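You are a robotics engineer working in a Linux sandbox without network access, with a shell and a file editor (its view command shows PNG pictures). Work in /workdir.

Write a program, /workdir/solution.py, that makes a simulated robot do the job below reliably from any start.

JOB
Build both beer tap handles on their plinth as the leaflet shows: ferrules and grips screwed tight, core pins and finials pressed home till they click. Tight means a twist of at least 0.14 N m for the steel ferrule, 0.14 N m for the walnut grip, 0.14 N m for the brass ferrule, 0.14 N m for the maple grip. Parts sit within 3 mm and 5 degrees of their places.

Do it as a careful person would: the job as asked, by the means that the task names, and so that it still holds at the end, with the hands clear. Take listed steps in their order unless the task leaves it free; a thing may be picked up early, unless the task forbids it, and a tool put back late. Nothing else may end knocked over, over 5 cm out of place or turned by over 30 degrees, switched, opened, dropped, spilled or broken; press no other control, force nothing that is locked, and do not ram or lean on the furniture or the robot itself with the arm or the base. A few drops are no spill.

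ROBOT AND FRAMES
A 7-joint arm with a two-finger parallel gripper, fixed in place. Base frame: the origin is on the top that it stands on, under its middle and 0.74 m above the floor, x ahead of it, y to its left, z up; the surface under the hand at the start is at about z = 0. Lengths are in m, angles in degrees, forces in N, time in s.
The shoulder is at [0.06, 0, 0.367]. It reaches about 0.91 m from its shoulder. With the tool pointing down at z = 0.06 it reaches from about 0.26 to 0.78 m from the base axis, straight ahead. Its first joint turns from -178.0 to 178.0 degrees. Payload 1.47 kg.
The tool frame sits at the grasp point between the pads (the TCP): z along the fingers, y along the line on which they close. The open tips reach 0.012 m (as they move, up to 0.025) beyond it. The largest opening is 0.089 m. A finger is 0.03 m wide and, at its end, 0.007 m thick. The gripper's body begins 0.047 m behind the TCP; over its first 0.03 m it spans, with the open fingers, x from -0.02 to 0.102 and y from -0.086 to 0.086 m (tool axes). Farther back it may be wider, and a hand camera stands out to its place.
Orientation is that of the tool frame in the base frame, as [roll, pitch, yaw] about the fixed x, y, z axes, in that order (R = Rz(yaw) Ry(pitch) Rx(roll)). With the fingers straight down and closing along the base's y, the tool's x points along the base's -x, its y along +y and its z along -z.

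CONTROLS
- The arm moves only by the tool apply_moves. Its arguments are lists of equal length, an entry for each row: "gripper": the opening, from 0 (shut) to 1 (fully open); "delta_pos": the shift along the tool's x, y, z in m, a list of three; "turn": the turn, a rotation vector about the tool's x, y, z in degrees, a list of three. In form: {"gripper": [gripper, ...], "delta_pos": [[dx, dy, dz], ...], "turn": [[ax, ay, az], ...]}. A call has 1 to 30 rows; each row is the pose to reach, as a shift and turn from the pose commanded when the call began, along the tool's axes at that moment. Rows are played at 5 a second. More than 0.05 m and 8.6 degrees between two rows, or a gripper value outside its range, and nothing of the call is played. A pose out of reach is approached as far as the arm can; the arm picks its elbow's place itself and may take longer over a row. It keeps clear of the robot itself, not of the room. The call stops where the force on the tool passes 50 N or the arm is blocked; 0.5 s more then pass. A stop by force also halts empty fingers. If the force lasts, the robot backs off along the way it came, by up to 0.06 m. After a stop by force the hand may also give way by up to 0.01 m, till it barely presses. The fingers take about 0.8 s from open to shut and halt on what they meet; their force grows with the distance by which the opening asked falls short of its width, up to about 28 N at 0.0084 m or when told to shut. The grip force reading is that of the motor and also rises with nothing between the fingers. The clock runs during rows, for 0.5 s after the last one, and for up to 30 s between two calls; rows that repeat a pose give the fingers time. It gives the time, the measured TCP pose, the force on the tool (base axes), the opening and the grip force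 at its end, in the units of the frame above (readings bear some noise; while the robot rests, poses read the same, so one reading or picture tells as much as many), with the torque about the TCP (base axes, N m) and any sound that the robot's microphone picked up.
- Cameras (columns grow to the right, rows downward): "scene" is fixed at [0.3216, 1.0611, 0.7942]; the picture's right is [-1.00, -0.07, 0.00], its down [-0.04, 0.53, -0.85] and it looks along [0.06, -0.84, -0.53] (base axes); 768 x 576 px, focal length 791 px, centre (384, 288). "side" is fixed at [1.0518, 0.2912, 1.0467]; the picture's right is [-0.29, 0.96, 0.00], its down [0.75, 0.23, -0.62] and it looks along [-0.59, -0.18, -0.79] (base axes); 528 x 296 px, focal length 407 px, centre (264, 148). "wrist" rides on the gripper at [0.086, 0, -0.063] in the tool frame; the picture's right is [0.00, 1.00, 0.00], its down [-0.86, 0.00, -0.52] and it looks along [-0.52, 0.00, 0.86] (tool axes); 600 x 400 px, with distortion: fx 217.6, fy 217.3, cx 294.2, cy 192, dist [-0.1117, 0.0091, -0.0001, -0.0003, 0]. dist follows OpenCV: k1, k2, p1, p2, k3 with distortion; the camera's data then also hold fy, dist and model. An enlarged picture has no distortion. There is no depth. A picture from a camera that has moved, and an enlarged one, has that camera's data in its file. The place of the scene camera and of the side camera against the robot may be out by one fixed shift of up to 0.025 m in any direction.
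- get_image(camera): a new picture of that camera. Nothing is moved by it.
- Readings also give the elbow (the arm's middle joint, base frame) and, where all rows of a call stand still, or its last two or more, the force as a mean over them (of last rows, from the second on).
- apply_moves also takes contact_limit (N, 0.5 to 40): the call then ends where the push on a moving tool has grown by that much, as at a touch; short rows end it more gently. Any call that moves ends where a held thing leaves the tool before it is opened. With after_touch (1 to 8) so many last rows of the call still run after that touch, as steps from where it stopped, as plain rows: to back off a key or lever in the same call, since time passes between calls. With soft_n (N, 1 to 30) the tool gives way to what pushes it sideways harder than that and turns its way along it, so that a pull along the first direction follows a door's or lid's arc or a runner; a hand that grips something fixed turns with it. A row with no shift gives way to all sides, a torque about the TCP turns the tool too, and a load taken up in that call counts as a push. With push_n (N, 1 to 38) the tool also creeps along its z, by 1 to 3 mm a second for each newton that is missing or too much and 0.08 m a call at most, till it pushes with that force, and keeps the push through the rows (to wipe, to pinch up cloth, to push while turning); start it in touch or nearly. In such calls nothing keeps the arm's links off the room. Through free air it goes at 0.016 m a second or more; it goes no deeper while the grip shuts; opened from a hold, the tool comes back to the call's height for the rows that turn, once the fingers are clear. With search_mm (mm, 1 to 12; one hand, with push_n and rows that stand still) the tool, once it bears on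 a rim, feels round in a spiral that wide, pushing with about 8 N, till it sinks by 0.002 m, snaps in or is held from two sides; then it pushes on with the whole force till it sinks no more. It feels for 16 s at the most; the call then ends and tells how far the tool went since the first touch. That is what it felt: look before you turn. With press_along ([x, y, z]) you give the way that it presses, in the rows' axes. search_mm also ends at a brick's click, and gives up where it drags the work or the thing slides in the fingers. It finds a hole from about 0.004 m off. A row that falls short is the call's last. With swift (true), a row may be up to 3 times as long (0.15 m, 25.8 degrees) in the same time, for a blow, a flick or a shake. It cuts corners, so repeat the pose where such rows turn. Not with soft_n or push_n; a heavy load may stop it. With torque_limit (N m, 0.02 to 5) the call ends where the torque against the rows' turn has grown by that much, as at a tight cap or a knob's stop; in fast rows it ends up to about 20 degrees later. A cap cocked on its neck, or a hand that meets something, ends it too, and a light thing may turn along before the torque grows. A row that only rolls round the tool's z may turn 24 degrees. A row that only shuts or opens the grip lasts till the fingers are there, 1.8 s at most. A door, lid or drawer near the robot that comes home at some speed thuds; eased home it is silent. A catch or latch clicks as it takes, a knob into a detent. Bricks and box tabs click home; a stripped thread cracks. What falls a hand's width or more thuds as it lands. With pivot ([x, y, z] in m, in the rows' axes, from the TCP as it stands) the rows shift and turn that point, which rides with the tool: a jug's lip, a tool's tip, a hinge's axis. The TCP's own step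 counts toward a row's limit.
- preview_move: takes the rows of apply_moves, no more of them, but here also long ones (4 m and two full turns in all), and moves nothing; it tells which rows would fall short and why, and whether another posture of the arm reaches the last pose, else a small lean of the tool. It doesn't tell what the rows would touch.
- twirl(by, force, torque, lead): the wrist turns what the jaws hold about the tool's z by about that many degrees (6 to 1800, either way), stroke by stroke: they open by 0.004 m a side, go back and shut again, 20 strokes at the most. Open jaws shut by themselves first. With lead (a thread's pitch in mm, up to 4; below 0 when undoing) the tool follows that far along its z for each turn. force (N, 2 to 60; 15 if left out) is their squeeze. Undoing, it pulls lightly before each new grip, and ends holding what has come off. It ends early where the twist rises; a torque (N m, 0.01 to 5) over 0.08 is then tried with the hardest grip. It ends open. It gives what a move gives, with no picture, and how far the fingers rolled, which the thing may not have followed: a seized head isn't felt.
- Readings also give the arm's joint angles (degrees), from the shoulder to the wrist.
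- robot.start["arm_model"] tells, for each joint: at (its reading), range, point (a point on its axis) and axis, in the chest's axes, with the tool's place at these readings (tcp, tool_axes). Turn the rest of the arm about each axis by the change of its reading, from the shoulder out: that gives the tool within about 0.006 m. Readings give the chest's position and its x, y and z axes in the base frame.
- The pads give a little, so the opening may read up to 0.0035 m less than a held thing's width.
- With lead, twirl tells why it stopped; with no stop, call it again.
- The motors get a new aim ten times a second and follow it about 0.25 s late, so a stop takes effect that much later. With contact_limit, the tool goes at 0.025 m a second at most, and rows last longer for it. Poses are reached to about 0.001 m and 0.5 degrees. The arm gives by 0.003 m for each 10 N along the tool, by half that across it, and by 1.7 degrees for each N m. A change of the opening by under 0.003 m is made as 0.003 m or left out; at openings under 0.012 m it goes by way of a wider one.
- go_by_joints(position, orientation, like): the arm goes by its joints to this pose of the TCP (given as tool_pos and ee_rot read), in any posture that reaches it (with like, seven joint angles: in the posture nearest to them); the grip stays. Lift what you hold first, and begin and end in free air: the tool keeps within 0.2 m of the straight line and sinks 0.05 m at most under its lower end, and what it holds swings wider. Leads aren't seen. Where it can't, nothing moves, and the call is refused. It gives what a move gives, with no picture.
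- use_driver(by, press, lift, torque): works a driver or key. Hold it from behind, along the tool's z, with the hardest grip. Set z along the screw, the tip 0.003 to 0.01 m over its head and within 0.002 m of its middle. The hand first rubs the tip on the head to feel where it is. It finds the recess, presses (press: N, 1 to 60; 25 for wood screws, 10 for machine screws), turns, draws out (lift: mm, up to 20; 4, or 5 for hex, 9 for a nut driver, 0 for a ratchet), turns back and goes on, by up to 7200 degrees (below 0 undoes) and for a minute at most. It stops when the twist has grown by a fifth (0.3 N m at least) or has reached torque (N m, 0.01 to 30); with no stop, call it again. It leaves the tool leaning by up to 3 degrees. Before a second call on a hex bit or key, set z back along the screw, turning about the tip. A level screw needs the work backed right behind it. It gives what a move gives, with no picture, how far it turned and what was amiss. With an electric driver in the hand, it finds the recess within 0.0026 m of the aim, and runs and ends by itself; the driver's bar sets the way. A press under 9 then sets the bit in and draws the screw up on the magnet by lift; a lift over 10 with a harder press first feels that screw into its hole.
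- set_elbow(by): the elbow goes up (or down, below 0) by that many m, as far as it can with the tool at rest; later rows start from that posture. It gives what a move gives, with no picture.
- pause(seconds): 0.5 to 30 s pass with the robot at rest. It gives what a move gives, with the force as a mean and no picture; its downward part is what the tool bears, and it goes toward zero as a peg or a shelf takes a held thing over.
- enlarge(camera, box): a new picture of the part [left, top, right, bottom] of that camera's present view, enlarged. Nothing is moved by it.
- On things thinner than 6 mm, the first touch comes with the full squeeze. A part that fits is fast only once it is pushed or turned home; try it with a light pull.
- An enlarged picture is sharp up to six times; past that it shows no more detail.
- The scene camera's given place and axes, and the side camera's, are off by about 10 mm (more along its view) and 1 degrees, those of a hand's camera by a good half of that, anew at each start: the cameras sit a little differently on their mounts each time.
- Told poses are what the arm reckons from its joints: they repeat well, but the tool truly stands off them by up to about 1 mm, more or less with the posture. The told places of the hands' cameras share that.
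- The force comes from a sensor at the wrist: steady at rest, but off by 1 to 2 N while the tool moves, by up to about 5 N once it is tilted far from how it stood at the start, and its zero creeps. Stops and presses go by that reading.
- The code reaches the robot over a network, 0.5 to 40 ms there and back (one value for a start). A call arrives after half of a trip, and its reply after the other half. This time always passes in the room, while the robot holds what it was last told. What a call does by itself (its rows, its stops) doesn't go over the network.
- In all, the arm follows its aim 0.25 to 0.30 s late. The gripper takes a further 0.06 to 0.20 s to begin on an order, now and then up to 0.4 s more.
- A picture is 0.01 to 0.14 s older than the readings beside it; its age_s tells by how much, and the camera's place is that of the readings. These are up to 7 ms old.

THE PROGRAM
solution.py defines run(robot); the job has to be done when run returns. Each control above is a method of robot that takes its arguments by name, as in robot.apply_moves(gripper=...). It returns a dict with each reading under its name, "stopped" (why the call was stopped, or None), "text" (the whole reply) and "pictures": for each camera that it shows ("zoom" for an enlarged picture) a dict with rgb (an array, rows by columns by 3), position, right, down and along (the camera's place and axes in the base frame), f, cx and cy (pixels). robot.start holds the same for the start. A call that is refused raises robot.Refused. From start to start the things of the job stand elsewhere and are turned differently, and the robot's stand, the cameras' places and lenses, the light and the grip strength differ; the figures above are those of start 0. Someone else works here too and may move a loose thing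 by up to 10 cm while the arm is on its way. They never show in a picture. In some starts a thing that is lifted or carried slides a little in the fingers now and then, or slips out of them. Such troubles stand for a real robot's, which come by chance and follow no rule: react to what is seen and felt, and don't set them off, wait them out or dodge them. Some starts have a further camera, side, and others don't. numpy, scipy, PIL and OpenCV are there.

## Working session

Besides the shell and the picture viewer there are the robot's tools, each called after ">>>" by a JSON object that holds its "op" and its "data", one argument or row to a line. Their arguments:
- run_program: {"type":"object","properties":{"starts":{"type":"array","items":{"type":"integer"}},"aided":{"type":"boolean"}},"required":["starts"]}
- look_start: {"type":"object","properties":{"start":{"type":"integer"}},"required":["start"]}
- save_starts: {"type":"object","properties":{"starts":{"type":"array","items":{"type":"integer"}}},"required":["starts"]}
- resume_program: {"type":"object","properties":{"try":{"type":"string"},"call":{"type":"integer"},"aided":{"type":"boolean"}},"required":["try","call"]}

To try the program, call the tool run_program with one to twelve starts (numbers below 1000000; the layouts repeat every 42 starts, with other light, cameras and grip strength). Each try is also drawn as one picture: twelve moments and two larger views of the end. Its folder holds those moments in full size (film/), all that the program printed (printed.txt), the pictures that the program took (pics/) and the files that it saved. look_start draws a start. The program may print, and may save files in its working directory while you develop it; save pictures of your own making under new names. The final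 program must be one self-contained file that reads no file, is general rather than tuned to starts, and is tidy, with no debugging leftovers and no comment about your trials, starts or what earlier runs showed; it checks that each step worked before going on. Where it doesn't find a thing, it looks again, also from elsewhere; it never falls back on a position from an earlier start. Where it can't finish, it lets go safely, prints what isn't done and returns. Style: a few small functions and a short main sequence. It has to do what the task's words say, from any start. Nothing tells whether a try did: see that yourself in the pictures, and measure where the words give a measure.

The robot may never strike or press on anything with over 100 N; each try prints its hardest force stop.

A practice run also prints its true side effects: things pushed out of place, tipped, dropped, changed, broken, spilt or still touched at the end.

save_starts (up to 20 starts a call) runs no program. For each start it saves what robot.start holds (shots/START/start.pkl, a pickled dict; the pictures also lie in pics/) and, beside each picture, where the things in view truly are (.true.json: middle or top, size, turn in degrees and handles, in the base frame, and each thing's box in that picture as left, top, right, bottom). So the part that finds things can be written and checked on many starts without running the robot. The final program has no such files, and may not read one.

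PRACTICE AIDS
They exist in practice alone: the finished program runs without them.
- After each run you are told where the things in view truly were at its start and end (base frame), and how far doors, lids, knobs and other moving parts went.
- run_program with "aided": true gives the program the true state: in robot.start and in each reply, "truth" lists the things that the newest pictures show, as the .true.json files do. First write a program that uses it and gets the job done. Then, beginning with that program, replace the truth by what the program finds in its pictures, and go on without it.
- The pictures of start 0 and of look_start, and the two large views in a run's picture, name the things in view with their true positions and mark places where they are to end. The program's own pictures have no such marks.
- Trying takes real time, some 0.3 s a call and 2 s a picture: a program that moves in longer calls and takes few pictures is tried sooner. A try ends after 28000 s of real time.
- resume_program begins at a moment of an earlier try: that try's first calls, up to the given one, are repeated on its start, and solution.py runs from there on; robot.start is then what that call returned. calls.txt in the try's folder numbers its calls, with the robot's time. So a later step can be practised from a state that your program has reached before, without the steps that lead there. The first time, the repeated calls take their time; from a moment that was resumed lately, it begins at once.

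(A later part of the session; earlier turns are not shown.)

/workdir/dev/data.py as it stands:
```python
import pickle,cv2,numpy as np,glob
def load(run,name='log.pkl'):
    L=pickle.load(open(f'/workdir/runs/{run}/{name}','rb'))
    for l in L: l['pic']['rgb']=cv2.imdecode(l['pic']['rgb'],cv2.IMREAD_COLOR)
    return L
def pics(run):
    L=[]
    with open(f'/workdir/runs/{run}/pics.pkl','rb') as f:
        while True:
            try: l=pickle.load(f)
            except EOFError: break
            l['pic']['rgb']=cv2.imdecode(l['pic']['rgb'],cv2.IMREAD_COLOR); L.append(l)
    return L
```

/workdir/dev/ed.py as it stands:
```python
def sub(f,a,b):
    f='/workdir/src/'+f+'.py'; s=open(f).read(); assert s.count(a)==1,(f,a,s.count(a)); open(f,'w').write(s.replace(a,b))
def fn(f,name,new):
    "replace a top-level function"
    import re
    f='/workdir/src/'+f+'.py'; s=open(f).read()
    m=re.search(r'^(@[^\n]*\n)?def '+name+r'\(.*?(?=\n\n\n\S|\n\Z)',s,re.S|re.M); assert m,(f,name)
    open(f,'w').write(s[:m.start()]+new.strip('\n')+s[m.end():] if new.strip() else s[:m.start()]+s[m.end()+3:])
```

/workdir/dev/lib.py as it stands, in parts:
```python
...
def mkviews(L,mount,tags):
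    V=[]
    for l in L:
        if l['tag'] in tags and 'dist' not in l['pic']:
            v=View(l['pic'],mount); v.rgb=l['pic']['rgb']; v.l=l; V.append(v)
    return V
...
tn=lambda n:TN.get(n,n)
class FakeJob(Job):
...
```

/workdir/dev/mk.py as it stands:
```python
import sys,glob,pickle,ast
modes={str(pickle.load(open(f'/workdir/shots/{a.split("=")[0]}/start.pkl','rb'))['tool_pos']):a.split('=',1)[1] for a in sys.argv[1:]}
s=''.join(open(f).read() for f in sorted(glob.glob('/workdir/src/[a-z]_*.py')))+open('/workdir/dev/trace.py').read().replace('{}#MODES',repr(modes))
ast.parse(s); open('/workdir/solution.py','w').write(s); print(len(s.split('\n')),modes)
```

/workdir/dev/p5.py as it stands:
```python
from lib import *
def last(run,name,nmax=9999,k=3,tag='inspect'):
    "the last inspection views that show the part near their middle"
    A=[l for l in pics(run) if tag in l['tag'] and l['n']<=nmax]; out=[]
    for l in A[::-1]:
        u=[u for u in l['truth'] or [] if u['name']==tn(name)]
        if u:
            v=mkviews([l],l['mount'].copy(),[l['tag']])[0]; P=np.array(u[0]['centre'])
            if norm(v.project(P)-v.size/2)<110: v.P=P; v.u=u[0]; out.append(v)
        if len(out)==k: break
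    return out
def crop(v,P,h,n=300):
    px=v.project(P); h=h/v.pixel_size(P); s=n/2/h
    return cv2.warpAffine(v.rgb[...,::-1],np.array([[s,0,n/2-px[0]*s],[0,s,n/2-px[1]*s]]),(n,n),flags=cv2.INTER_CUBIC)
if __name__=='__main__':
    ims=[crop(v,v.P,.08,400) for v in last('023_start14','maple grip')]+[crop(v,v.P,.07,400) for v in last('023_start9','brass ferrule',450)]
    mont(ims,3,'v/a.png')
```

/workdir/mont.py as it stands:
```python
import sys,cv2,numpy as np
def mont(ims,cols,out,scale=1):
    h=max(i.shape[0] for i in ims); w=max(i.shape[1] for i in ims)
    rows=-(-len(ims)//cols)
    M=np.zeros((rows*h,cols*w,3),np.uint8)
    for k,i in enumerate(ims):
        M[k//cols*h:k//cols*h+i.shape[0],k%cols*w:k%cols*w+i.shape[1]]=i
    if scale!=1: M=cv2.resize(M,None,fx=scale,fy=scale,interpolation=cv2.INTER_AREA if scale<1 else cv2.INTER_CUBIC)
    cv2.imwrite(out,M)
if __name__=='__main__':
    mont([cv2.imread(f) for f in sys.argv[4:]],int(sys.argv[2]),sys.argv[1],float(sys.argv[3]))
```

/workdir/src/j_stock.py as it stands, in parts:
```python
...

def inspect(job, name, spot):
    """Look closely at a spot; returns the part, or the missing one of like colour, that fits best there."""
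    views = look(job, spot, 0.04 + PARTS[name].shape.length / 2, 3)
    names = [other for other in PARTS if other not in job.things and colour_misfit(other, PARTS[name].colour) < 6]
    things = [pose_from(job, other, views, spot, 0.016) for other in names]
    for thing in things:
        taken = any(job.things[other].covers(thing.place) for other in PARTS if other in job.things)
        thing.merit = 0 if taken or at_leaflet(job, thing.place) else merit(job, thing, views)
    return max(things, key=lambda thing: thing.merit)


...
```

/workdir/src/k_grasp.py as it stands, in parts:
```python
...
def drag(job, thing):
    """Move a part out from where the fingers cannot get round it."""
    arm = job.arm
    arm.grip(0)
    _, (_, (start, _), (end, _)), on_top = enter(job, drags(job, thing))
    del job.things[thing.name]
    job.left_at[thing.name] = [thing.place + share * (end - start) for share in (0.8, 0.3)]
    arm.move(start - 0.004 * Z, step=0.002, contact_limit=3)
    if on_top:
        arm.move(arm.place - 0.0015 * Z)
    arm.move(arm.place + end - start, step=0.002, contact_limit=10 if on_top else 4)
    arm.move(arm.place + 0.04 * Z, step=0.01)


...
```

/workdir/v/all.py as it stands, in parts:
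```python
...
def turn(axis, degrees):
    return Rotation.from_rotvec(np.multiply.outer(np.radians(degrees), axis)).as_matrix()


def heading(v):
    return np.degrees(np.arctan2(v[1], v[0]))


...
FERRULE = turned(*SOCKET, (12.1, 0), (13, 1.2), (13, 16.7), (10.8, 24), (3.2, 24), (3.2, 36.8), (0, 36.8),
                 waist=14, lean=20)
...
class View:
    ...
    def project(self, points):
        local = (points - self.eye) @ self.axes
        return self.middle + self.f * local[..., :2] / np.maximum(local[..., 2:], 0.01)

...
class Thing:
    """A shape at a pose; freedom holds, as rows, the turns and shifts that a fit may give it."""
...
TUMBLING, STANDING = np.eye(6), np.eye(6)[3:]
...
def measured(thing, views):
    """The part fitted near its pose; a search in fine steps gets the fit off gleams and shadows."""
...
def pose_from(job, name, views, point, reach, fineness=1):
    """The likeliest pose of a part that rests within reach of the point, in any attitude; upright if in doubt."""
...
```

```bash
cd /workdir && grep -A14 CRASH runs/038_start4/events.txt | grep -E "File|Error" | cut -c1-120; for s in 4 35; do grep -E "DRAG (route|result)|drag mv[0-9]+ \{" runs/038_start$s/log.txt | sed -E 's/ q \[.*w 0.0//; s/Tz [-0-9.]+//' | cut -c1-190; done | head -100
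```

```text
  File "solution.py", line 1773, in run
  File "solution.py", line 1677, in run
  File "solution.py", line 1732, in w
  File "solution.py", line 1636, in straighten
  File "solution.py", line 1732, in w
## DRAG route on_top False cost -5.1 way 120 tilt 0 side 0
148 drag mv20 {'contact_limit': 3}  t 307.4 [0.629, -0.0019, 0.0536] [-179.9, 0.2, 32.8] F [0.5, -0.1, -0.7]  | 
149 drag mv2 {'contact_limit': 3}  t 308.4 [0.6283, -0.002, 0.0504] [-179.9, 0.2, 32.8] F [0.3, -0.2, -0.2]  | 
150 drag mv20 {'contact_limit': 4}  t 312.3 [0.6146, 0.0231, 0.0515] [-179.9, 0.2, 32.8] F [0.4, -0.4, 1.1]  | stopped in row 17: contact
## DRAG result steel ferrule [-13.  20.  -1.] tilt 89 axis [-0.32 -0.95  0.01]
## DRAG route on_top False cost -2.2 way -20 tilt 20 side 0
163 drag mv20 {'contact_limit': 3}  t 334.9 [0.3666, 0.0237, 0.0434] [-179.5, -20.2, 30.3] F [-0.1, -0.1, -0.5]  | 
164 drag mv2 {'contact_limit': 3}  t 335.9 [0.3669, 0.0234, 0.0394] [-179.5, -20.3, 30.3] F [0.3, 0.0, -0.2]  | 
165 drag mv20 {'contact_limit': 4}  t 339.2 [0.3865, 0.0164, 0.0391] [-179.3, -20.0, 30.2] F [-0.3, 0.4, 0.0]  | stopped in row 13: contact
## DRAG result brass ferrule [-0.  0. -2.] tilt 90 axis [ 0.42 -0.91  0.01]
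## DRAG route on_top False cost -15.2 way 40 tilt 20 side 0
183 drag mv20 {'contact_limit': 3}  t 396.9 [0.4499, 0.0185, 0.0606] [-180.0, -20.0, -53.1] F [0.2, -0.1, -0.3]  | 
184 drag mv3 {'contact_limit': 3}  t 398.1 [0.45, 0.0185, 0.0538] [-180.0, -20.0, -52.6] F [0.7, 0.0, -0.3]  | 
185 drag mv20 {'contact_limit': 4}  t 402.6 [0.4789, 0.0434, 0.0541] [-180.0, -20.0, -52.6] F [0.4, -0.4, -0.1]  | 
186 drag mv7 {'contact_limit': 4}  t 404.6 [0.4899, 0.0521, 0.0539] [-180.0, -20.0, -52.6] F [0.4, -0.5, -0.4]  | 
## DRAG result walnut grip [29. 37.  1.] tilt 85 axis [-0.85 -0.53  0.08]
## DRAG route on_top False cost -7.3 way -140 tilt 0 side 0
199 drag mv20 {'contact_limit': 3}  t 429.1 [0.1011, -0.2856, 0.0419] [-179.9, 0.2, -58.8] F [0.6, -0.2, -0.5]  | 
200 drag mv2 {'contact_limit': 3}  t 430.4 [0.1008, -0.2843, 0.0383] [-179.9, 0.2, -58.8] F [0.5, 0.4, 0.3]  | stopped in row 2: contact
201 drag mv20 {'contact_limit': 4}  t 435.0 [0.0705, -0.3105, 0.0389] [-179.9, 0.2, -58.8] F [0.3, -0.1, -0.2]  | 
202 drag mv6 {'contact_limit': 4}  t 436.8 [0.0606, -0.3182, 0.0377] [-179.9, 0.2, -58.7] F [0.6, -0.1, -0.5]  | 
## DRAG result maple grip [-17. -31.  -1.] tilt 86 axis [-0.17 -0.98  0.08]
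## DRAG route on_top False cost -19.0 way 140 tilt 0 side 0
216 drag mv20 {'contact_limit': 3}  t 458.5 [0.4444, 0.086, 0.0458] [179.8, 0.1, 46.6] F [0.4, -0.1, -0.3]  | 
217 drag mv2 {'contact_limit': 3}  t 459.5 [0.4441, 0.0862, 0.0412] [179.8, 0.1, 46.6] F [0.9, -0.1, -0.3]  | 
218 drag mv20 {'contact_limit': 4}  t 462.7 [0.4285, 0.0982, 0.0417] [179.9, 0.1, 46.6] F [0.5, 0.1, -0.5]  | stopped in row 13: contact
## DRAG result red collar [-10.   9.  -3.] tilt 0 axis [0. 0. 1.]
## DRAG route on_top False cost -2.6 way -140 tilt 40 side 0
239 drag mv20 {'contact_limit': 3}  t 496.0 [0.169, -0.3635, 0.0481] [180.0, -39.8, -47.5] F [0.4, -0.6, -0.1]  | 
240 drag mv3 {'contact_limit': 3}  t 497.2 [0.1682, -0.3633, 0.043] [180.0, -39.8, -47.5] F [0.6, -0.2, 0.0]  | 
241 drag mv20 {'contact_limit': 4}  t 501.8 [0.1389, -0.3888, 0.0422] [180.0, -39.8, -47.5] F [0.6, 0.0, -0.2]  | 
242 drag mv7 {'contact_limit': 4}  t 503.8 [0.1285, -0.3963, 0.0433] [180.0, -39.8, -47.5] F [0.6, 0.0, -0.2]  | 
## DRAG result black collar [-11.  -8. -11.] tilt 0 axis [-0.64 -0.36  0.68]
## DRAG route on_top False cost -12.4 way 20 tilt 0 side 0
255 drag mv20 {'contact_limit': 3}  t 525.7 [0.3072, -0.231, 0.0486] [-179.9, 0.2, -67.8] F [0.6, 0.4, -0.5]  | 
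256 drag mv3 {'contact_limit': 3}  t 526.9 [0.3071, -0.2311, 0.0431] [-179.9, 0.2, -67.8] F [0.4, 0.1, -0.5]  | 
257 drag mv20 {'contact_limit': 4}  t 531.5 [0.343, -0.2183, 0.0436] [-179.9, 0.2, -67.8] F [0.5, 0.1, -0.8]  | 
258 drag mv7 {'contact_limit': 4}  t 533.5 [0.3559, -0.2131, 0.0425] [-179.9, 0.2, -67.8] F [0.3, 0.0, -0.3]  | 
## DRAG result barrel [47. 16.  0.] tilt 0 axis [0. 0. 1.]
## DRAG route on_top False cost -14.4 way 140 tilt -20 side 0
271 drag mv20 {'contact_limit': 3}  t 552.6 [0.2902, -0.0528, 0.0509] [-180.0, 20.1, 53.0] F [0.7, 0.3, -0.5]  | 
272 drag mv2 {'contact_limit': 3}  t 553.6 [0.2902, -0.0522, 0.0461] [-180.0, 20.1, 53.0] F [0.7, 0.3, -0.6]  | 
273 drag mv20 {'contact_limit': 4}  t 558.2 [0.2611, -0.0276, 0.046] [-180.0, 20.1, 53.0] F [1.0, 0.3, -0.4]  | 
274 drag mv7 {'contact_limit': 4}  t 560.2 [0.2496, -0.0182, 0.0462] [-180.0, 20.1, 53.0] F [0.9, 0.1, -0.5]  | 
## DRAG result hop cone [-21.  37.   0.] tilt 0 axis [0. 0. 1.]
## DRAG route on_top False cost -12.4 way 140 tilt 0 side 0
287 drag mv20 {'contact_limit': 3}  t 581.0 [0.369, 0.0281, 0.0348] [179.9, -0.1, 39.7] F [0.6, 0.1, -0.5]  | 
288 drag mv3 {'contact_limit': 3}  t 582.2 [0.3689, 0.0283, 0.0297] [179.9, -0.1, 39.7] F [0.3, 0.2, -0.3]  | 
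289 drag mv20 {'contact_limit': 4}  t 586.8 [0.3389, 0.0535, 0.0294] [179.9, -0.1, 39.8] F [0.8, 0.3, -0.6]  | 
290 drag mv7 {'contact_limit': 4}  t 588.8 [0.3284, 0.0617, 0.0296] [180.0, 0.0, 39.8] F [0.7, 0.2, -0.5]  | 
## DRAG result white collar [-28.  31.  -2.] tilt 0 axis [0. 0. 1.]
## DRAG route on_top False cost -13.5 way -120 tilt 20 side 0
303 drag mv20 {'contact_limit': 3}  t 607.9 [0.4854, -0.0779, 0.0362] [-179.9, -20.2, -13.9] F [0.3, 0.0, -0.2]  | 
304 drag mv2 {'contact_limit': 3}  t 608.9 [0.4851, -0.0787, 0.0316] [-179.9, -20.2, -13.9] F [0.3, 0.2, -0.4]  | 
305 drag mv20 {'contact_limit': 4}  t 613.5 [0.466, -0.1117, 0.0317] [-179.9, -20.2, -13.9] F [0.2, 0.2, -0.4]  | 
306 drag mv7 {'contact_limit': 4}  t 615.5 [0.4594, -0.1231, 0.0315] [-179.9, -20.2, -14.0] F [0.7, 0.3, -0.5]  | 
## DRAG result blue collar [-22. -38.  -1.] tilt 0 axis [0. 0. 1.]
## DRAG route on_top True cost -8.6 way 60 tilt 0 side 0
318 drag mv20 {'contact_limit': 3}  t 634.3 [0.6173, 0.1054, 0.0534] [-179.7, 0.0, 10.5] F [0.4, 0.4, 0.0]  | stopped in row 20: contact
320 drag mv20 {'contact_limit': 10}  t 639.7 [0.6368, 0.1394, 0.0517] [-179.8, 0.0, 10.5] F [0.6, 0.4, -0.3]  | 
321 drag mv3 {'contact_limit': 10}  t 640.9 [0.6396, 0.1441, 0.0534] [-179.8, 0.0, 10.5] F [0.4, 0.2, -0.5]  | 
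## DRAG result steel finial [36. 10.  2.] tilt 0 axis [0. 0. 1.]
## DRAG route on_top False cost -21.7 way -40 tilt -20 side 0
341 drag mv20 {'contact_limit': 3}  t 675.3 [0.0584, -0.1846, 0.0589] [-179.9, 19.9, -114.8] F [0.1, 0.1, -0.4]  | 
342 drag mv2 {'contact_limit': 3}  t 676.3 [0.0584, -0.1845, 0.0543] [-179.9, 19.9, -114.8] F [0.1, 0.2, -0.4]  | 
343 drag mv20 {'contact_limit': 4}  t 679.5 [0.0741, -0.1963, 0.0545] [-179.9, 19.9, -114.7] F [-0.1, 0.2, -0.4]  | stopped in row 13: contact
## DRAG result brass finial [11. -7.  4.] tilt 0 axis [0. 0. 1.]
## DRAG route on_top False cost -5.9 way 20 tilt 40 side 0
163 drag mv20 {'contact_limit': 3}  t 306.8 [0.5596, -0.0994, 0.0448] [-179.6, -40.3, -9.4] F [0.4, 0.1, 0.1]  | 
164 drag mv3 {'contact_limit': 3}  t 307.9 [0.5591, -0.0993, 0.0384] [-179.6, -40.3, -9.4] F [0.2, 0.1, 0.5]  | 
165 drag mv20 {'contact_limit': 4}  t 312.8 [0.5963, -0.0853, 0.0388] [-179.6, -40.3, -9.4] F [0.2, 0.3, 0.1]  | stopped in row 20: contact
## DRAG result steel ferrule [15.  7.  0.] tilt 89 axis [ 0.2  -0.98  0.01]
## DRAG route on_top False cost -10.4 way 0 tilt 20 side 0
185 drag mv20 {'contact_limit': 3}  t 347.3 [0.3153, -0.2085, 0.0442] [179.9, -20.1, -95.3] F [0.1, 0.7, -0.3]  | 
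186 drag mv3 {'contact_limit': 3}  t 349.2 [0.3154, -0.209, 0.0381] [-180.0, -20.2, -95.3] F [0.4, 0.2, -0.2]  | 
187 drag mv20 {'contact_limit': 4}  t 351.7 [0.3311, -0.209, 0.0378] [-180.0, -20.1, -95.3] F [0.4, 0.3, -0.3]  | stopped in row 10: contact
## DRAG result brass ferrule [ 9. -1.  0.] tilt 90 axis [0.19 0.98 0.01]
## DRAG route on_top False cost -7.6 way 20 tilt 0 side 0
206 drag mv20 {'contact_limit': 3}  t 409.6 [0.4497, 0.0719, 0.058] [179.9, 0.2, 101.4] F [0.2, 0.2, 0.0]  | 
207 drag mv3 {'contact_limit': 3}  t 410.8 [0.4496, 0.0719, 0.0509] [179.9, 0.2, 101.4] F [0.2, 0.4, 0.4]  | 
208 drag mv20 {'contact_limit': 4}  t 415.3 [0.4867, 0.0859, 0.0512] [179.9, 0.2, 101.4] F [-0.1, 0.0, 0.3]  | 
209 drag mv6 {'contact_limit': 4}  t 417.1 [0.4988, 0.0902, 0.0505] [179.9, 0.2, 101.4] F [0.2, 0.1, -0.1]  | 
## DRAG result walnut grip [ 79. 357. -14.] tilt 85 axis [-0.33 -0.94  0.09]
## DRAG route on_top False cost -5.3 way 100 tilt -20 side 0
456 drag mv20 {'contact_limit': 3}  t 787.7 [0.2005, -0.1869, 0.0468] [-179.8, 20.2, 14.8] F [0.6, 0.2, 0.3]  | 
457 drag mv2 {'contact_limit': 3}  t 788.6 [0.2016, -0.1871, 0.0431] [179.9, 19.7, 14.7] F [0.4, 0.4, 0.3]  | 
458 drag mv20 {'contact_limit': 4}  t 793.2 [0.1952, -0.1491, 0.0425] [179.9, 19.7, 14.8] F [0.6, 0.1, 0.4]  | 
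459 drag mv7 {'contact_limit': 4}  t 795.1 [0.1922, -0.1357, 0.0434] [179.9, 19.7, 14.8] F [0.5, -0.1, 0.3]  | 
## DRAG result maple grip [-30.  38.  -1.] tilt 85 axis [-0.68 -0.73  0.09]
## DRAG route on_top False cost -33.9 way 120 tilt 0 side 0
476 drag mv20 {'contact_limit': 3}  t 820.4 [0.4066, 0.1242, 0.0472] [-180.0, -0.1, 24.9] F [0.2, 0.1, 0.4]  | 
477 drag mv3 {'contact_limit': 3}  t 821.5 [0.4061, 0.1234, 0.0416] [-180.0, -0.1, 24.9] F [0.7, 0.2, 0.6]  | 
478 drag mv20 {'contact_limit': 4}  t 824.0 [0.3983, 0.1355, 0.0421] [-180.0, 0.0, 24.9] F [0.4, 0.2, 0.3]  | stopped in row 10: contact
## DRAG result red collar [-7.  8.  0.] tilt 0 axis [0. 0. 1.]
## DRAG route on_top False cost -21.5 way -120 tilt 0 side 0
496 drag mv20 {'contact_limit': 3}  t 852.4 [0.0324, -0.3332, 0.0338] [179.8, -0.1, -36.9] F [0.4, 0.2, 0.4]  | 
497 drag mv3 {'contact_limit': 3}  t 853.5 [0.0323, -0.3324, 0.0276] [179.8, -0.1, -36.9] F [0.4, 0.2, 0.5]  | 
498 drag mv20 {'contact_limit': 4}  t 856.6 [0.0216, -0.35, 0.0282] [179.8, -0.1, -36.9] F [0.4, 0.3, 0.9]  | stopped in row 13: contact
## DRAG result black collar [ -4. -14.   7.] tilt 26 axis [0. 0. 1.]
## DRAG route on_top False cost -9.0 way 160 tilt 20 side 0
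```

```bash
cd /workdir && python3 - <<'E'
import sys; sys.path.insert(0,'dev')
from ed import *
sub('k_grasp','contact_limit=10 if on_top else 4)','contact_limit=15)')
E
grep -E "steel ferrule|stock" runs/038_start40/events.txt | head -40 | cut -c1-170; grep -E "TOUCH|steel pin" runs/038_start7/events.txt | cut -c1-200
```

```text
142 inspect steel ferrule: steel ferrule at [469.6 -90.   36.9] tilt 0 sc 0.29 m 0.28 err [ 0.6 -7.   9.9] tt 90
148 inspect steel ferrule: steel ferrule at [295.5 123.1  21.7] tilt 0 sc 0.35 m 0.00 err [-173.5  206.1   -5.3] tt 90
156 inspect steel ferrule: steel ferrule at [365.5 -80.9  43.4] tilt 46 sc 0.19 m 0.04 err [-103.5    2.1   16.4] tt 90
162 inspect steel ferrule: steel ferrule at [ 308.3 -222.5   13.1] tilt 89 sc 0.64 m 0.00 err [-160.7 -139.5  -13.9] tt 90
168 inspect steel ferrule: steel ferrule at [ 308.1 -232.6   16.1] tilt 85 sc 0.29 m 0.00 err [-160.9 -149.6  -10.9] tt 90
174 inspect steel ferrule: steel ferrule at [ 308.5 -222.4   13. ] tilt 89 sc 0.64 m 0.00 err [-160.5 -139.4  -14. ] tt 90
174 stock taken t=318.2 missing ['steel ferrule']
220 inspect steel ferrule: steel ferrule at [469.6 -89.9  36.8] tilt 0 sc 0.28 m 0.28 err [ 0.6 -6.9  9.8] tt 90
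226 inspect steel ferrule: steel ferrule at [363.2 -76.4  11.6] tilt 110 sc 0.24 m 0.00 err [-105.8    6.6  -15.4] tt 90
232 inspect steel ferrule: steel ferrule at [296.  122.9  21.9] tilt 0 sc 0.36 m 0.00 err [-173.   205.9   -5.1] tt 90
238 inspect steel ferrule: steel ferrule at [ 308.4 -222.6   13. ] tilt 89 sc 0.63 m 0.00 err [-160.6 -139.6  -14. ] tt 90
245 inspect steel ferrule: steel ferrule at [ 260.1 -369.6   29.1] tilt 66 sc 0.25 m -0.30 err [-208.9 -286.6    2.1] tt 90
251 inspect steel ferrule: steel ferrule at [ 268.2 -407.5    8.1] tilt 84 sc 0.32 m 0.00 err [-200.8 -324.5  -18.9] tt 90
251 stock taken t=433.4 missing ['steel ferrule']
385 inspect steel ferrule: steel ferrule at [468.2 -83.6  27.4] tilt 90 sc 0.60 m 0.56 err [-0.8 -0.6  0.4] tt 90
385 stock taken t=630.9 missing []
388 grasp steel ferrule cost 7.2 fits 0 pitch 180 w 37+16 tilt 30 side -0 roll 22 in hand [ 0.  0. 21.]
406 inspect steel ferrule: steel ferrule at [551.6 154.   13.5] tilt 89 sc 0.60 m 0.58 err [-0.4 -0.   0.5] tt 90
409 grasp steel ferrule cost 2.7 fits 0 pitch 75 w 26+16 tilt -14 side 0 roll 30 in hand [ 0.  0. 18.]
428 inspect steel ferrule: steel ferrule at [546.6 200.6  19.2] tilt 0 sc 0.68 m 0.65 err [-0.4 -0.4  0.2] tt 0
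431 grasp steel ferrule cost 0.4 fits 1 pitch 0 w 26+16 tilt 0 side 0 roll 2 in hand [ 0.  0. 11.]
444 seated steel ferrule foot 30.0
462 on handle off [0.7 0.1 0.5] steel ferrule at [ 309.9 -123.9   42.9] tilt 0 sc 0.77 m 0.76 err [-0.1  0.1 -0.1] tt 0
462 DONE steel ferrule t=828.0
896 stock taken t=1769.0 missing []
63 inspect steel pin: steel pin at [318.8 401.1  62.6] tilt 0 sc 0.57 m 0.72 err [ 0.8  1.1 -0.4] tt 0
371 grasp steel pin cost 0.2 fits 1 pitch 0 w 10+16 tilt 0 side 0 roll 3 in hand [ 0.  0. 25.]
382 TOUCH OFF (NOT on) steel pin held now [-1.   0.  60.4]
386 seated steel pin foot 98.3
413 on handle off [-0.6 -0.4  0.8] steel pin at [307.  231.8 141.8] tilt 0 sc 0.66 m 0.80 err [ 0.  -0.2  0.8] tt 1
413 DONE steel pin t=1018.0
```

```bash
cd /workdir && cat dev/lib.py | cut -c1-200; cat > v/c2.py <<'E'
import sys; sys.path.insert(0,'dev')
from p5 import *
ims=[]
for n in (142,220,385):
    A=[l for l in pics('038_start40') if n-6<l['n']<=n]
    vs=mkviews(A,A[-1]['mount'].copy(),[A[-1]['tag']]); P=np.array([.469,-.083,.027])
    ims+=[crop(v,P,.04,330) for v in vs]
    t=Thing('steel ferrule',FERRULE,P,turn(Z,102)@turn(Y,90),TUMBLING)
    for yaw in (102,-78,12,192):
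        t=Thing('steel ferrule',FERRULE,P.copy(),turn(Z,yaw)@turn(Y,90),TUMBLING); t=measured(t,vs); print(n,yaw,t.place,round(t.score,2),round(t.evidence),round(heading(t.axis)))
    print([np.round(v.project(P)) for v in vs],vs[0].size)
mont(ims,3,'v/a.png')
E
python3 v/c2.py
```

```text
import sys,glob,os; sys.path[:0]=['/workdir','/workdir/dev']
exec(compile(''.join(open(f).read() for f in sorted(glob.glob('/workdir/src/[a-z]_*.py'))),'/workdir/v/all.py','exec'))
open('/workdir/v/all.py','w').write(''.join(open(f).read() for f in sorted(glob.glob('/workdir/src/[a-z]_*.py'))))
from data import load,pics
from mont import mont
import pickle,time
np.set_printoptions(precision=4,suppress=True,linewidth=200)
def mkviews(L,mount,tags):
    V=[]
    for l in L:
        if l['tag'] in tags and 'dist' not in l['pic']:
            v=View(l['pic'],mount); v.rgb=l['pic']['rgb']; v.l=l; V.append(v)
    return V
def draw(v,things,slip=np.zeros(2),s=2,crop=None,txt=''):
    im=cv2.resize(v.rgb[...,::-1],None,fx=s,fy=s,interpolation=cv2.INTER_CUBIC)
    for t in things:
        p,n,sil=v.outline(t.shape,t.rotation,t.place)
        for (x,y),q in zip((v.project(p)+slip*v.f+.5)*s-.5,sil):
            if abs(x)<1e4 and abs(y)<1e4: cv2.circle(im,(int(x*8),int(y*8)),8 if s>1.2 else 4,(0,255,0) if q else (255,0,255),-1,cv2.LINE_AA,3)
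    if crop:
        c=(v.project(things[0].place)+.5)*s; h=crop/v.pixel_size(things[0].place)*s
        im=cv2.warpAffine(im,np.array([[200/h,0,200-c[0]*200/h],[0,200/h,200-c[1]*200/h]]),(400,400))
    cv2.putText(im,txt,(4,16),0,.55,(0,255,255),1,cv2.LINE_AA)
    return im
RUNS=['013_start5','015_start15','015_start27']+[f'016_start{i}' for i in (0,1,6,7,13,21,28,29)]
def state(run): return pickle.load(open(f'/workdir/runs/{run}/state.pkl','rb'))
SH={'steel ferrule':FERRULE,'brass ferrule':FERRULE,'walnut grip':GRIP,'maple grip':GRIP,'steel core pin':PIN,'brass core pin':PIN,'red collar':WIDE_COLLAR,'black collar':WIDE_COLLAR,'white collar':SL

TN={'steel pin':'steel core pin','brass pin':'brass core pin','barrel':'wooden barrel','hop cone':'wooden hop cone'}
tn=lambda n:TN.get(n,n)
class FakeJob(Job):
    def __init__(s,things):
        s.held=None; s.grey=np.zeros(3); s.built=[]
        sh={'stand':STAND,'plinth':PLINTH,'steel rack':RACK,'brass rack':RACK,'leaflet':LEAFLET,'leaflet foot':LEAFLET_FOOT}
        s.things={n:Thing(n,sh[n] if n in sh else PARTS[n].shape,*v) for n,v in things.items()}
142 102 [ 0.4684 -0.0836  0.0276] 0.58 50 100
142 -78 [ 0.4691 -0.0866  0.0302] 0.07 -38 -78
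142 12 [ 0.4743 -0.0873  0.0247] 0.28 -3 11
142 192 [ 0.4645 -0.0873  0.0237] 0.14 -26 -169
[array([242., 183.]), array([241., 237.]), array([231., 215.])] [600 396]
220 102 [ 0.4685 -0.0837  0.0275] 0.58 50 100
220 -78 [ 0.4691 -0.0855  0.0296] 0.1 -33 -79
220 12 [ 0.4743 -0.0868  0.0245] 0.26 -6 11
220 192 [ 0.4644 -0.0872  0.0227] 0.12 -29 -168
[array([242., 183.]), array([242., 237.]), array([230., 216.])] [600 396]
385 102 [ 0.4683 -0.0836  0.0274] 0.6 52 100
385 -78 [ 0.4691 -0.0878  0.027 ] 0.07 -37 -78
385 12 [ 0.474  -0.0871  0.0261] 0.27 -4 12
385 192 [ 0.4644 -0.087   0.0239] 0.15 -23 -169
[array([267., 168.]), array([270., 188.]), array([264., 175.])] [600 396]
```

View /workdir/v/a.png

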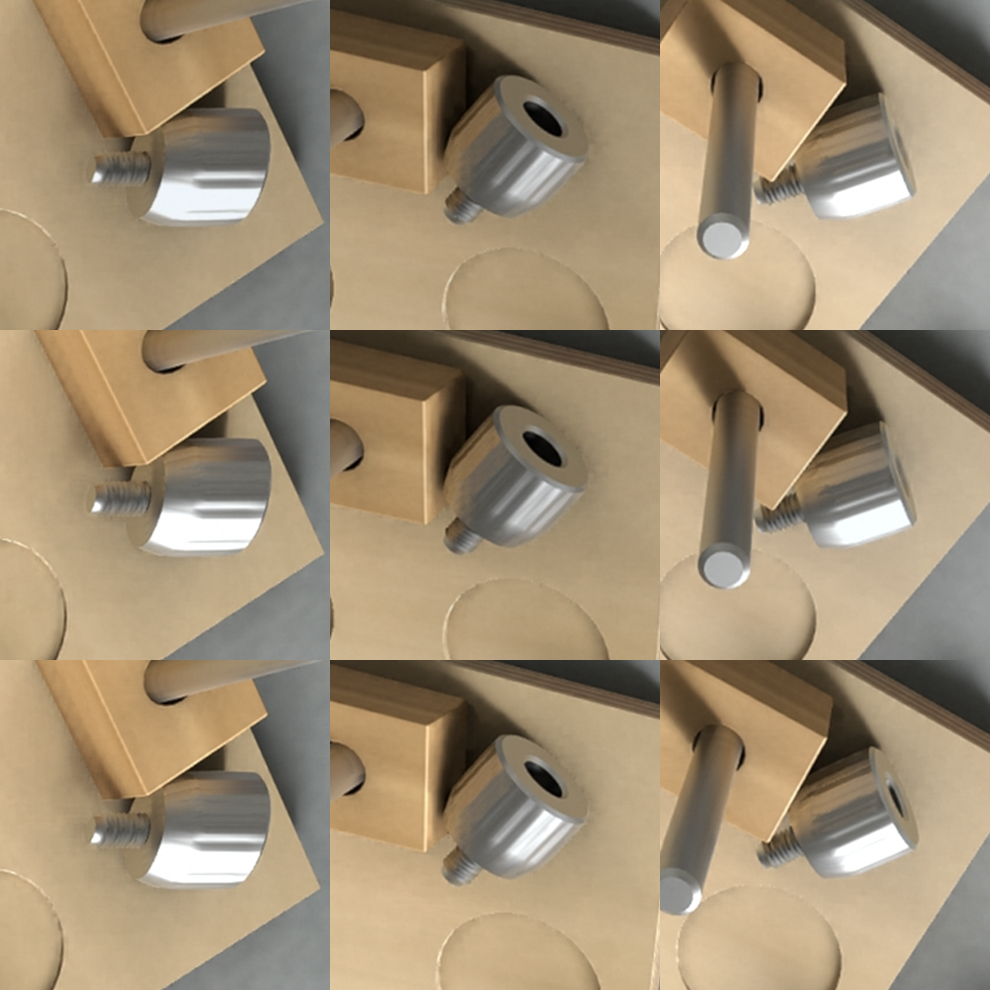

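```bash
cd /workdir && python3 - <<'E'
import sys; sys.path.insert(0,'dev')
from ed import *
sub('j_stock','''def inspect(job, name, spot):''','''def pose_near(job, name, views, spot):
    """The part's pose at a spot; a poor fit off to one side may be of a part that lies farther out that way."""
    thing = pose_from(job, name, views, spot, 0.016)
    if 0.2 < thing.score < 0.45 and norm((thing.place - spot)[:2]) > 0.01:
        return max(thing, pose_from(job, name, views, thing.place, 0.016), key=lambda thing: thing.evidence)
    return thing


def inspect(job, name, spot):''')
sub('j_stock','things = [pose_from(job, other, views, spot, 0.016) for other in names]','things = [pose_near(job, other, views, spot) for other in names]')
E
cat > v/c2.py <<'E'
import sys; sys.path.insert(0,'dev')
from p5 import *
for run,n,name in (('038_start40',142,'steel ferrule'),('038_start40',220,'steel ferrule'),('037_start34',86,'white collar'),('037_start34',206,'white collar'),('037_start34',520,'white collar')):
    A=[l for l in pics(run) if n-6<l['n']<=n]
    vs=mkviews(A,A[-1]['mount'].copy(),[A[-1]['tag']]); job=FakeJob(A[-1]['things'])
    P=np.array([u['centre'] for u in A[-1]['truth'] if u['name']==tn(name)][0])
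    f=lambda p:np.concatenate([v.project(np.r_[p,P[2]])-v.size/2 for v in vs])
    spot=np.r_[optimize.least_squares(f,P[:2]).x,P[2]]
    t0=time.time(); a=pose_from(job,name,vs,spot,.016); b=pose_near(job,name,vs,spot)
    print(np.round((spot-P)*1000),np.round((a.place-P)*1000),round(a.score,2),np.round((b.place-P)*1000),round(b.score,2),round(time.time()-t0,1))
E
python3 v/c2.py
```

```text
[ -0. -21.   0.] [ 1. -7. 10.] 0.29 [-1. -1.  1.] 0.58 6.7
[ -0. -21.   0.] [ 1. -7. 10.] 0.28 [-1. -1.  0.] 0.58 6.6
[-7. 39.  0.] [ 6. 52. 26.] 0.23 [21. 63.  5.] 0.24 6.3
[-4. 37.  0.] [-0. 15. 14.] 0.19 [-0. 15. 14.] 0.19 3.8
[-4. 33.  0.] [ 2. 12.  4.] 0.23 [-1. -1. -1.] 0.82 6.2
```

```bash
cd /workdir && python3 dev/mk.py
```

```text
1852 {}
```

>>> {"op": "run_program", "data": {
  "starts": [84,85,86,87,88,89,90],
  "aided": true
}}

```text
start 84: the program ran to its end; ended at 1925 s after 1040 calls; force stops 0; side effects: none; picture: runs/039_start84/film.png
truly, at the start (base frame, m): red collar middle [0.396, 0.242, 0.006], turned 134.0 degrees; white collar middle [0.504, 0.098, 0.019], turned -33.0 degrees; wooden barrel middle [0.348, -0.181, 0.021], turned -93.0 degrees; black collar middle [0.205, -0.311, 0.02], turned -133.0 degrees; blue collar middle [0.252, -0.19, 0.02], turned -158.0 degrees; wooden hop cone middle [0.279, -0.059, 0.021], turned -153.0 degrees; steel ferrule middle [0.392, 0.052, 0.013], turned -90.0 degrees; walnut grip middle [0.257, 0.018, 0.016], turned 155.0 degrees; steel core pin middle [0.568, -0.017, 0.063], turned 40.0 degrees; steel finial middle [0.659, 0.071, 0.015], turned 7.0 degrees; brass ferrule middle [0.293, -0.244, 0.027], turned -12.0 degrees; maple grip middle [0.175, -0.243, 0.029], turned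 -133.0 degrees; brass core pin middle [0.245, -0.273, 0.063], turned 43.0 degrees; brass finial middle [0.098, -0.298, 0.016], turned -176.0 degrees; barrel handle rack middle [0.504, 0.057, 0.02], turned -140.0 degrees
truly, at the end (base frame, m): red collar middle [0.381, -0.054, 0.116], turned 96.0 degrees; white collar middle [0.381, -0.054, 0.17], turned -54.0 degrees; wooden barrel middle [0.381, -0.054, 0.143], turned -54.0 degrees; black collar middle [0.308, -0.127, 0.116], turned -41.0 degrees; blue collar middle [0.307, -0.127, 0.17], turned -71.0 degrees; wooden hop cone middle [0.307, -0.127, 0.143], turned 74.0 degrees; steel ferrule middle [0.381, -0.053, 0.043], turned 93.0 degrees; walnut grip middle [0.381, -0.053, 0.079], turned 87.0 degrees; steel core pin middle [0.381, -0.053, 0.141], turned 27.0 degrees; steel finial middle [0.381, -0.053, 0.191], turned 18.0 degrees; brass ferrule middle [0.308, -0.127, 0.043], turned 115.0 degrees; maple grip middle [0.308, -0.127, 0.079], turned 79.0 degrees; brass core pin middle [0.307, -0.127, 0.141], turned 92.0 degrees; brass finial middle [0.306, -0.127, 0.193], turned -162.0 degrees; hop handle rack middle [0.179, -0.201, 0.02], turned -138.0 degrees; tap handle leaflet middle [0.473, -0.319, 0.133], turned -133.0 degrees
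steel ferrule: it slipped; trying again
steel ferrule: it slipped; trying again
steel finial: it slipped; trying again
steel finial: it slipped; trying again
brass finial: it slipped; trying again
Both tap handles are built.

start 85: the program ran to its end; ended at 1687 s after 855 calls; force stops 0; side effects: none; picture: runs/039_start85/film.png
truly, at the start (base frame, m): red collar middle [0.365, 0.279, 0.006], turned -2.0 degrees; white collar middle [0.187, 0.167, 0.006], turned -123.0 degrees; wooden barrel middle [0.411, 0.105, 0.021], turned -81.0 degrees; black collar middle [0.322, -0.204, 0.015], turned -33.0 degrees; blue collar middle [0.388, -0.224, 0.006], turned 39.0 degrees; wooden hop cone middle [0.306, 0.069, 0.021], turned -122.0 degrees; steel ferrule middle [0.478, 0.241, 0.016], turned 134.0 degrees; walnut grip middle [0.491, 0.023, 0.015], turned 43.0 degrees; steel core pin middle [0.605, 0.039, 0.063], turned 45.0 degrees; steel finial middle [0.583, 0.22, 0.015], turned -119.0 degrees; brass ferrule middle [0.166, -0.312, 0.013], turned 80.0 degrees; maple grip middle [0.259, -0.09, 0.015], turned 156.0 degrees; brass core pin middle [0.286, -0.279, 0.063], turned 45.0 degrees; brass finial middle [0.315, -0.043, 0.016], turned -149.0 degrees; tap handle leaflet middle [0.51, -0.302, 0.133], turned -135.0 degrees; hop handle rack middle [0.217, -0.21, 0.02], turned -135.0 degrees
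truly, at the end (base frame, m): red collar middle [0.416, -0.017, 0.116], turned -49.0 degrees; white collar middle [0.416, -0.017, 0.17], turned -149.0 degrees; wooden barrel middle [0.416, -0.017, 0.143], turned -132.0 degrees; black collar middle [0.343, -0.091, 0.116], turned -123.0 degrees; blue collar middle [0.343, -0.09, 0.17], turned -3.0 degrees; wooden hop cone middle [0.343, -0.091, 0.143], turned -153.0 degrees; steel ferrule middle [0.416, -0.018, 0.043], turned 134.0 degrees; walnut grip middle [0.416, -0.018, 0.079], turned 101.0 degrees; steel finial middle [0.416, -0.017, 0.191], turned -144.0 degrees; brass ferrule middle [0.343, -0.091, 0.043], turned -167.0 degrees; maple grip middle [0.343, -0.091, 0.079], turned 112.0 degrees; brass finial middle [0.343, -0.09, 0.193], turned -123.0 degrees; barrel handle rack middle [0.535, 0.108, 0.02], turned -135.0 degrees
walnut grip: the fingers did not get it; trying again
Both tap handles are built.

start 86: the program ran to its end; ended at 636 s after 291 calls; force stops 0; side effects: none; picture: runs/039_start86/film.png
truly, at the start (base frame, m): red collar middle [0.033, 0.464, 0.006], turned -12.0 degrees; white collar middle [0.036, 0.368, 0.006], turned 105.0 degrees; wooden barrel middle [0.182, 0.278, 0.021], turned -63.0 degrees; black collar middle [0.398, -0.076, 0.006], turned 135.0 degrees; blue collar middle [0.384, 0.134, 0.02], turned 102.0 degrees; wooden hop cone middle [0.368, 0.352, 0.021], turned 57.0 degrees; steel ferrule middle [0.438, 0.242, 0.013], turned -176.0 degrees; walnut grip middle [0.248, 0.41, 0.015], turned -125.0 degrees; steel core pin middle [0.434, 0.503, 0.063], turned 87.0 degrees; steel finial middle [0.474, 0.554, 0.015], turned -87.0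 degrees; brass ferrule middle [0.447, 0.17, 0.013], turned -34.0 degrees; maple grip middle [0.455, 0.018, 0.016], turned 153.0 degrees; brass core pin middle [0.373, 0.071, 0.063], turned 92.0 degrees; brass finial middle [0.19, 0.334, 0.016], turned -13.0 degrees; barrel handle rack middle [0.336, 0.508, 0.02], turned -93.0 degrees
truly, at the end (base frame, m): red collar middle [0.033, 0.464, 0.006], turned -12.0 degrees; white collar middle [0.036, 0.368, 0.006], turned 105.0 degrees; wooden barrel middle [0.182, 0.278, 0.021], turned -63.0 degrees; black collar middle [0.398, -0.076, 0.006], turned 135.0 degrees; blue collar middle [0.384, 0.134, 0.02], turned 102.0 degrees; wooden hop cone middle [0.368, 0.352, 0.021], turned 57.0 degrees; steel ferrule middle [0.307, 0.332, 0.043], turned 106.0 degrees; walnut grip middle [0.157, 0.432, 0.031], turned -173.0 degrees; steel core pin middle [0.434, 0.503, 0.063], turned 87.0 degrees; steel finial middle [0.474, 0.554, 0.015], turned -87.0 degrees; brass ferrule middle [0.307, 0.228, 0.043], turned 133.0 degrees; maple grip middle [0.455, 0.018, 0.016], turned 153.0 degrees; brass core pin middle [0.373, 0.071, 0.063], turned 92.0 degrees; brass finial middle [0.19, 0.334, 0.016], turned -13.0 degrees; barrel handle rack middle [0.336, 0.508, 0.02], turned -93.0 degrees; hop handle rack middle [0.275, 0.067, 0.02], turned -88.0 degrees
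CRASH

start 87: the program ran to its end; ended at 1452 s after 729 calls; force stops 0; side effects: none; picture: runs/039_start87/film.png
truly, at the start (base frame, m): red collar middle [0.649, 0.124, 0.006], turned 156.0 degrees; white collar middle [0.498, -0.111, 0.006], turned -24.0 degrees; wooden barrel middle [0.648, 0.024, 0.021], turned -47.0 degrees; black collar middle [0.093, -0.385, 0.006], turned -79.0 degrees; blue collar middle [0.212, -0.152, 0.006], turned -129.0 degrees; wooden hop cone middle [0.3, 0.081, 0.021], turned -70.0 degrees; steel ferrule middle [0.531, 0.12, 0.027], turned 139.0 degrees; walnut grip middle [0.464, -0.088, 0.016], turned -35.0 degrees; steel core pin middle [0.569, 0.003, 0.063], turned 45.0 degrees; steel finial middle [0.478, 0.152, 0.028], turned 70.0 degrees; brass ferrule middle [0.378, -0.267, 0.013], turned -155.0 degrees; maple grip middle [0.367, -0.156, 0.015], turned 129.0 degrees; brass core pin middle [0.263, -0.33, 0.063], turned 46.0 degrees; brass finial middle [0.257, -0.013, 0.016], turned 117.0 degrees; tap handle leaflet middle [0.554, -0.268, 0.133], turned -135.0 degrees; hop handle rack middle [0.192, -0.262, 0.02], turned -134.0 degrees
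truly, at the end (base frame, m): red collar middle [0.381, -0.053, 0.116], turned 131.0 degrees; white collar middle [0.381, -0.053, 0.17], turned -44.0 degrees; wooden barrel middle [0.381, -0.053, 0.143], turned -44.0 degrees; black collar middle [0.308, -0.126, 0.116], turned -20.0 degrees; blue collar middle [0.307, -0.126, 0.17], turned -23.0 degrees; wooden hop cone middle [0.308, -0.126, 0.143], turned -121.0 degrees; steel ferrule middle [0.381, -0.053, 0.043], turned -32.0 degrees; walnut grip middle [0.381, -0.053, 0.079], turned -17.0 degrees; steel core pin middle [0.381, -0.053, 0.141], turned 35.0 degrees; steel finial middle [0.38, -0.053, 0.191], turned 36.0 degrees; brass ferrule middle [0.308, -0.127, 0.043], turned -31.0 degrees; maple grip middle [0.308, -0.127, 0.079], turned 74.0 degrees; brass finial middle [0.307, -0.126, 0.193], turned 78.0 degrees; hop handle rack middle [0.192, -0.262, 0.02], turned -134.0 degrees; tap handle leaflet middle [0.554, -0.268, 0.133], turned -135.0 degrees
Both tap handles are built.

start 88: the program ran to its end; ended at 2133 s after 981 calls; force stops 1, the hardest at 50 N; side effects: none; picture: runs/039_start88/film.png
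truly, at the start (base frame, m): red collar middle [0.419, 0.107, 0.019], turned -165.0 degrees; white collar middle [0.344, 0.049, 0.006], turned -84.0 degrees; wooden barrel middle [0.339, -0.219, 0.021], turned 41.0 degrees; black collar middle [0.148, -0.387, 0.017], turned 99.0 degrees; blue collar middle [0.465, -0.103, 0.006], turned 61.0 degrees; wooden hop cone middle [0.267, -0.026, 0.021], turned -45.0 degrees; steel ferrule middle [0.614, 0.023, 0.027], turned -20.0 degrees; walnut grip middle [0.482, 0.053, 0.029], turned -41.0 degrees; steel core pin middle [0.569, 0.003, 0.063], turned 45.0 degrees; steel finial middle [0.617, 0.107, 0.015], turned 6.0 degrees; brass ferrule middle [0.41, 0.003, 0.013], turned -155.0 degrees; maple grip middle [0.066, -0.316, 0.015], turned 166.0 degrees; brass core pin middle [0.211, -0.344, 0.063], turned 33.0 degrees; brass finial middle [0.079, -0.208, 0.028], turned 33.0 degrees; barrel handle rack middle [0.5, 0.073, 0.02], turned -135.0 degrees; tap handle leaflet middle [0.542, -0.266, 0.133], turned -137.0 degrees
truly, at the end (base frame, m): red collar middle [0.381, -0.053, 0.116], turned 179.0 degrees; white collar middle [0.381, -0.053, 0.17], turned -108.0 degrees; wooden barrel middle [0.381, -0.053, 0.143], turned 78.0 degrees; black collar middle [0.307, -0.126, 0.116], turned 168.0 degrees; blue collar middle [0.308, -0.126, 0.17], turned 46.0 degrees; wooden hop cone middle [0.308, -0.126, 0.143], turned -97.0 degrees; steel ferrule middle [0.381, -0.053, 0.043], turned 125.0 degrees; walnut grip middle [0.381, -0.053, 0.079], turned 65.0 degrees; steel core pin middle [0.381, -0.053, 0.141], turned 72.0 degrees; steel finial middle [0.381, -0.053, 0.191], turned -24.0 degrees; brass ferrule middle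 [0.308, -0.127, 0.043], turned -133.0 degrees; maple grip middle [0.308, -0.127, 0.079], turned 137.0 degrees; brass finial middle [0.308, -0.126, 0.193], turned 107.0 degrees; hop handle rack middle [0.157, -0.262, 0.02], turned -147.0 degrees; tap handle leaflet middle [0.542, -0.266, 0.133], turned -137.0 degrees
brass ferrule: the fingers did not get it; trying again
brass ferrule: the fingers did not get it; trying again
brass ferrule: it slipped; trying again
steel finial: it slipped; trying again
Both tap handles are built.

start 89: the program ran to its end; ended at 817 s after 367 calls; force stops 0; side effects: none; picture: runs/039_start89/film.png
truly, at the start (base frame, m): red collar middle [0.605, -0.119, 0.006], turned 151.0 degrees; white collar middle [0.26, 0.012, 0.006], turned 45.0 degrees; wooden barrel middle [0.289, 0.197, 0.021], turned 112.0 degrees; black collar middle [0.332, -0.165, 0.006], turned -43.0 degrees; blue collar middle [0.231, -0.26, 0.02], turned 155.0 degrees; wooden hop cone middle [0.169, -0.178, 0.022], turned 1.0 degrees; steel ferrule middle [0.407, -0.115, 0.013], turned 63.0 degrees; walnut grip middle [0.641, 0.14, 0.016], turned 31.0 degrees; steel core pin middle [0.499, 0.003, 0.063], turned 45.0 degrees; steel finial middle [0.305, 0.072, 0.015], turned -110.0 degrees; brass ferrule middle [0.16, -0.043, 0.013], turned -134.0 degrees; maple grip middle [0.02, -0.326, 0.016], turned -87.0 degrees; brass core pin middle [0.199, -0.324, 0.063], turned 49.0 degrees; brass finial middle [0.158, 0.059, 0.016], turned 152.0 degrees; barrel handle rack middle [0.429, 0.073, 0.02], turned -135.0 degrees
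truly, at the end (base frame, m): red collar middle [0.605, -0.119, 0.006], turned 151.0 degrees; white collar middle [0.26, 0.012, 0.006], turned 45.0 degrees; wooden barrel middle [0.289, 0.197, 0.021], turned 112.0 degrees; black collar middle [0.332, -0.165, 0.006], turned -43.0 degrees; blue collar middle [0.231, -0.26, 0.02], turned 155.0 degrees; wooden hop cone middle [0.169, -0.178, 0.022], turned 1.0 degrees; steel ferrule middle [0.31, -0.053, 0.043], turned 114.0 degrees; walnut grip middle [0.641, 0.14, 0.016], turned 31.0 degrees; steel core pin middle [0.499, 0.003, 0.063], turned 45.0 degrees; steel finial middle [0.305, 0.072, 0.015], turned -110.0 degrees; brass ferrule middle [0.139, -0.107, 0.013], turned 142.0 degrees; maple grip middle [0.02, -0.326, 0.016], turned -87.0 degrees; brass core pin middle [0.199, -0.324, 0.063], turned 49.0 degrees; brass finial middle [0.158, 0.059, 0.016], turned 152.0 degrees; tap handle leaflet middle [0.413, -0.329, 0.133], turned -136.0 degrees; hop handle rack middle [0.125, -0.26, 0.02], turned -131.0 degrees
brass ferrule: no way to get the hand there; trying again
brass ferrule: no way to get the hand there; trying again
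brass ferrule: no way to get the hand there; trying again
brass ferrule: no way to get the hand there; trying again
brass ferrule: no way to get the hand there; trying again
brass ferrule: no way to get the hand there; trying again
brass ferrule: no way to get the hand there; trying again
brass ferrule: no way to get the hand there; trying again
Stopped: the brass ferrule could not be fitted. Not done: brass ferrule, walnut grip, maple grip, steel pin, brass pin, red collar, black collar, barrel, hop cone, white collar, blue collar, steel finial, brass finial

start 90: the program ran to its end; ended at 583 s after 334 calls; force stops 0; side effects: none; picture: runs/039_start90/film.png
truly, at the start (base frame, m): red collar middle [0.385, -0.022, 0.006], turned -61.0 degrees; white collar middle [0.261, 0.03, 0.006], turned -47.0 degrees; wooden barrel middle [0.511, 0.161, 0.021], turned 113.0 degrees; black collar middle [0.092, -0.305, 0.019], turned 112.0 degrees; blue collar middle [0.337, -0.11, 0.006], turned -41.0 degrees; wooden hop cone middle [0.253, -0.226, 0.021], turned 7.0 degrees; steel ferrule middle [0.233, 0.114, 0.013], turned -33.0 degrees; walnut grip middle [0.542, 0.022, 0.016], turned -51.0 degrees; steel core pin middle [0.482, 0.055, 0.063], turned 46.0 degrees; steel finial middle [0.498, -0.025, 0.015], turned 131.0 degrees; brass ferrule middle [0.191, -0.016, 0.013], turned -41.0 degrees; maple grip middle [0.395, -0.126, 0.016], turned -8.0 degrees; brass core pin middle [0.157, -0.321, 0.063], turned 40.0 degrees; brass finial middle [0.123, -0.359, 0.03], turned 9.0 degrees; barrel handle rack middle [0.411, 0.122, 0.02], turned -134.0 degrees; tap handle leaflet middle [0.459, -0.294, 0.133], turned -136.0 degrees
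truly, at the end (base frame, m): red collar middle [0.385, -0.022, 0.006], turned -61.0 degrees; white collar middle [0.261, 0.03, 0.006], turned -47.0 degrees; wooden barrel middle [0.511, 0.161, 0.021], turned 113.0 degrees; black collar middle [0.092, -0.305, 0.019], turned 112.0 degrees; blue collar middle [0.337, -0.11, 0.006], turned -41.0 degrees; wooden hop cone middle [0.253, -0.226, 0.021], turned 7.0 degrees; steel ferrule middle [0.13, 0.202, 0.013], turned -16.0 degrees; walnut grip middle [0.542, 0.022, 0.016], turned -51.0 degrees; steel core pin middle [0.482, 0.055, 0.063], turned 46.0 degrees; steel finial middle [0.498, -0.025, 0.015], turned 131.0 degrees; brass ferrule middle [0.191, -0.016, 0.013], turned -41.0 degrees; maple grip middle [0.395, -0.126, 0.016], turned -8.0 degrees; brass core pin middle [0.157, -0.321, 0.063], turned 40.0 degrees; brass finial middle [0.123, -0.359, 0.03], turned 9.0 degrees; tap handle leaflet middle [0.459, -0.294, 0.133], turned -136.0 degrees; barrel handle rack middle [0.411, 0.122, 0.02], turned -134.0 degrees
steel ferrule: it slipped; trying again
steel ferrule: no way to get the hand there; trying again
steel ferrule: no way to get the hand there; trying again
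steel ferrule: no way to get the hand there; trying again
steel ferrule: no way to get the hand there; trying again
steel ferrule: no way to get the hand there; trying again
steel ferrule: no way to get the hand there; trying again
steel ferrule: no way to get the hand there; trying again
Stopped: the steel ferrule could not be fitted. Not done: steel ferrule, brass ferrule, walnut grip, maple grip, steel pin, brass pin, red collar, black collar, barrel, hop cone, white collar, blue collar, steel finial, brass finial
```

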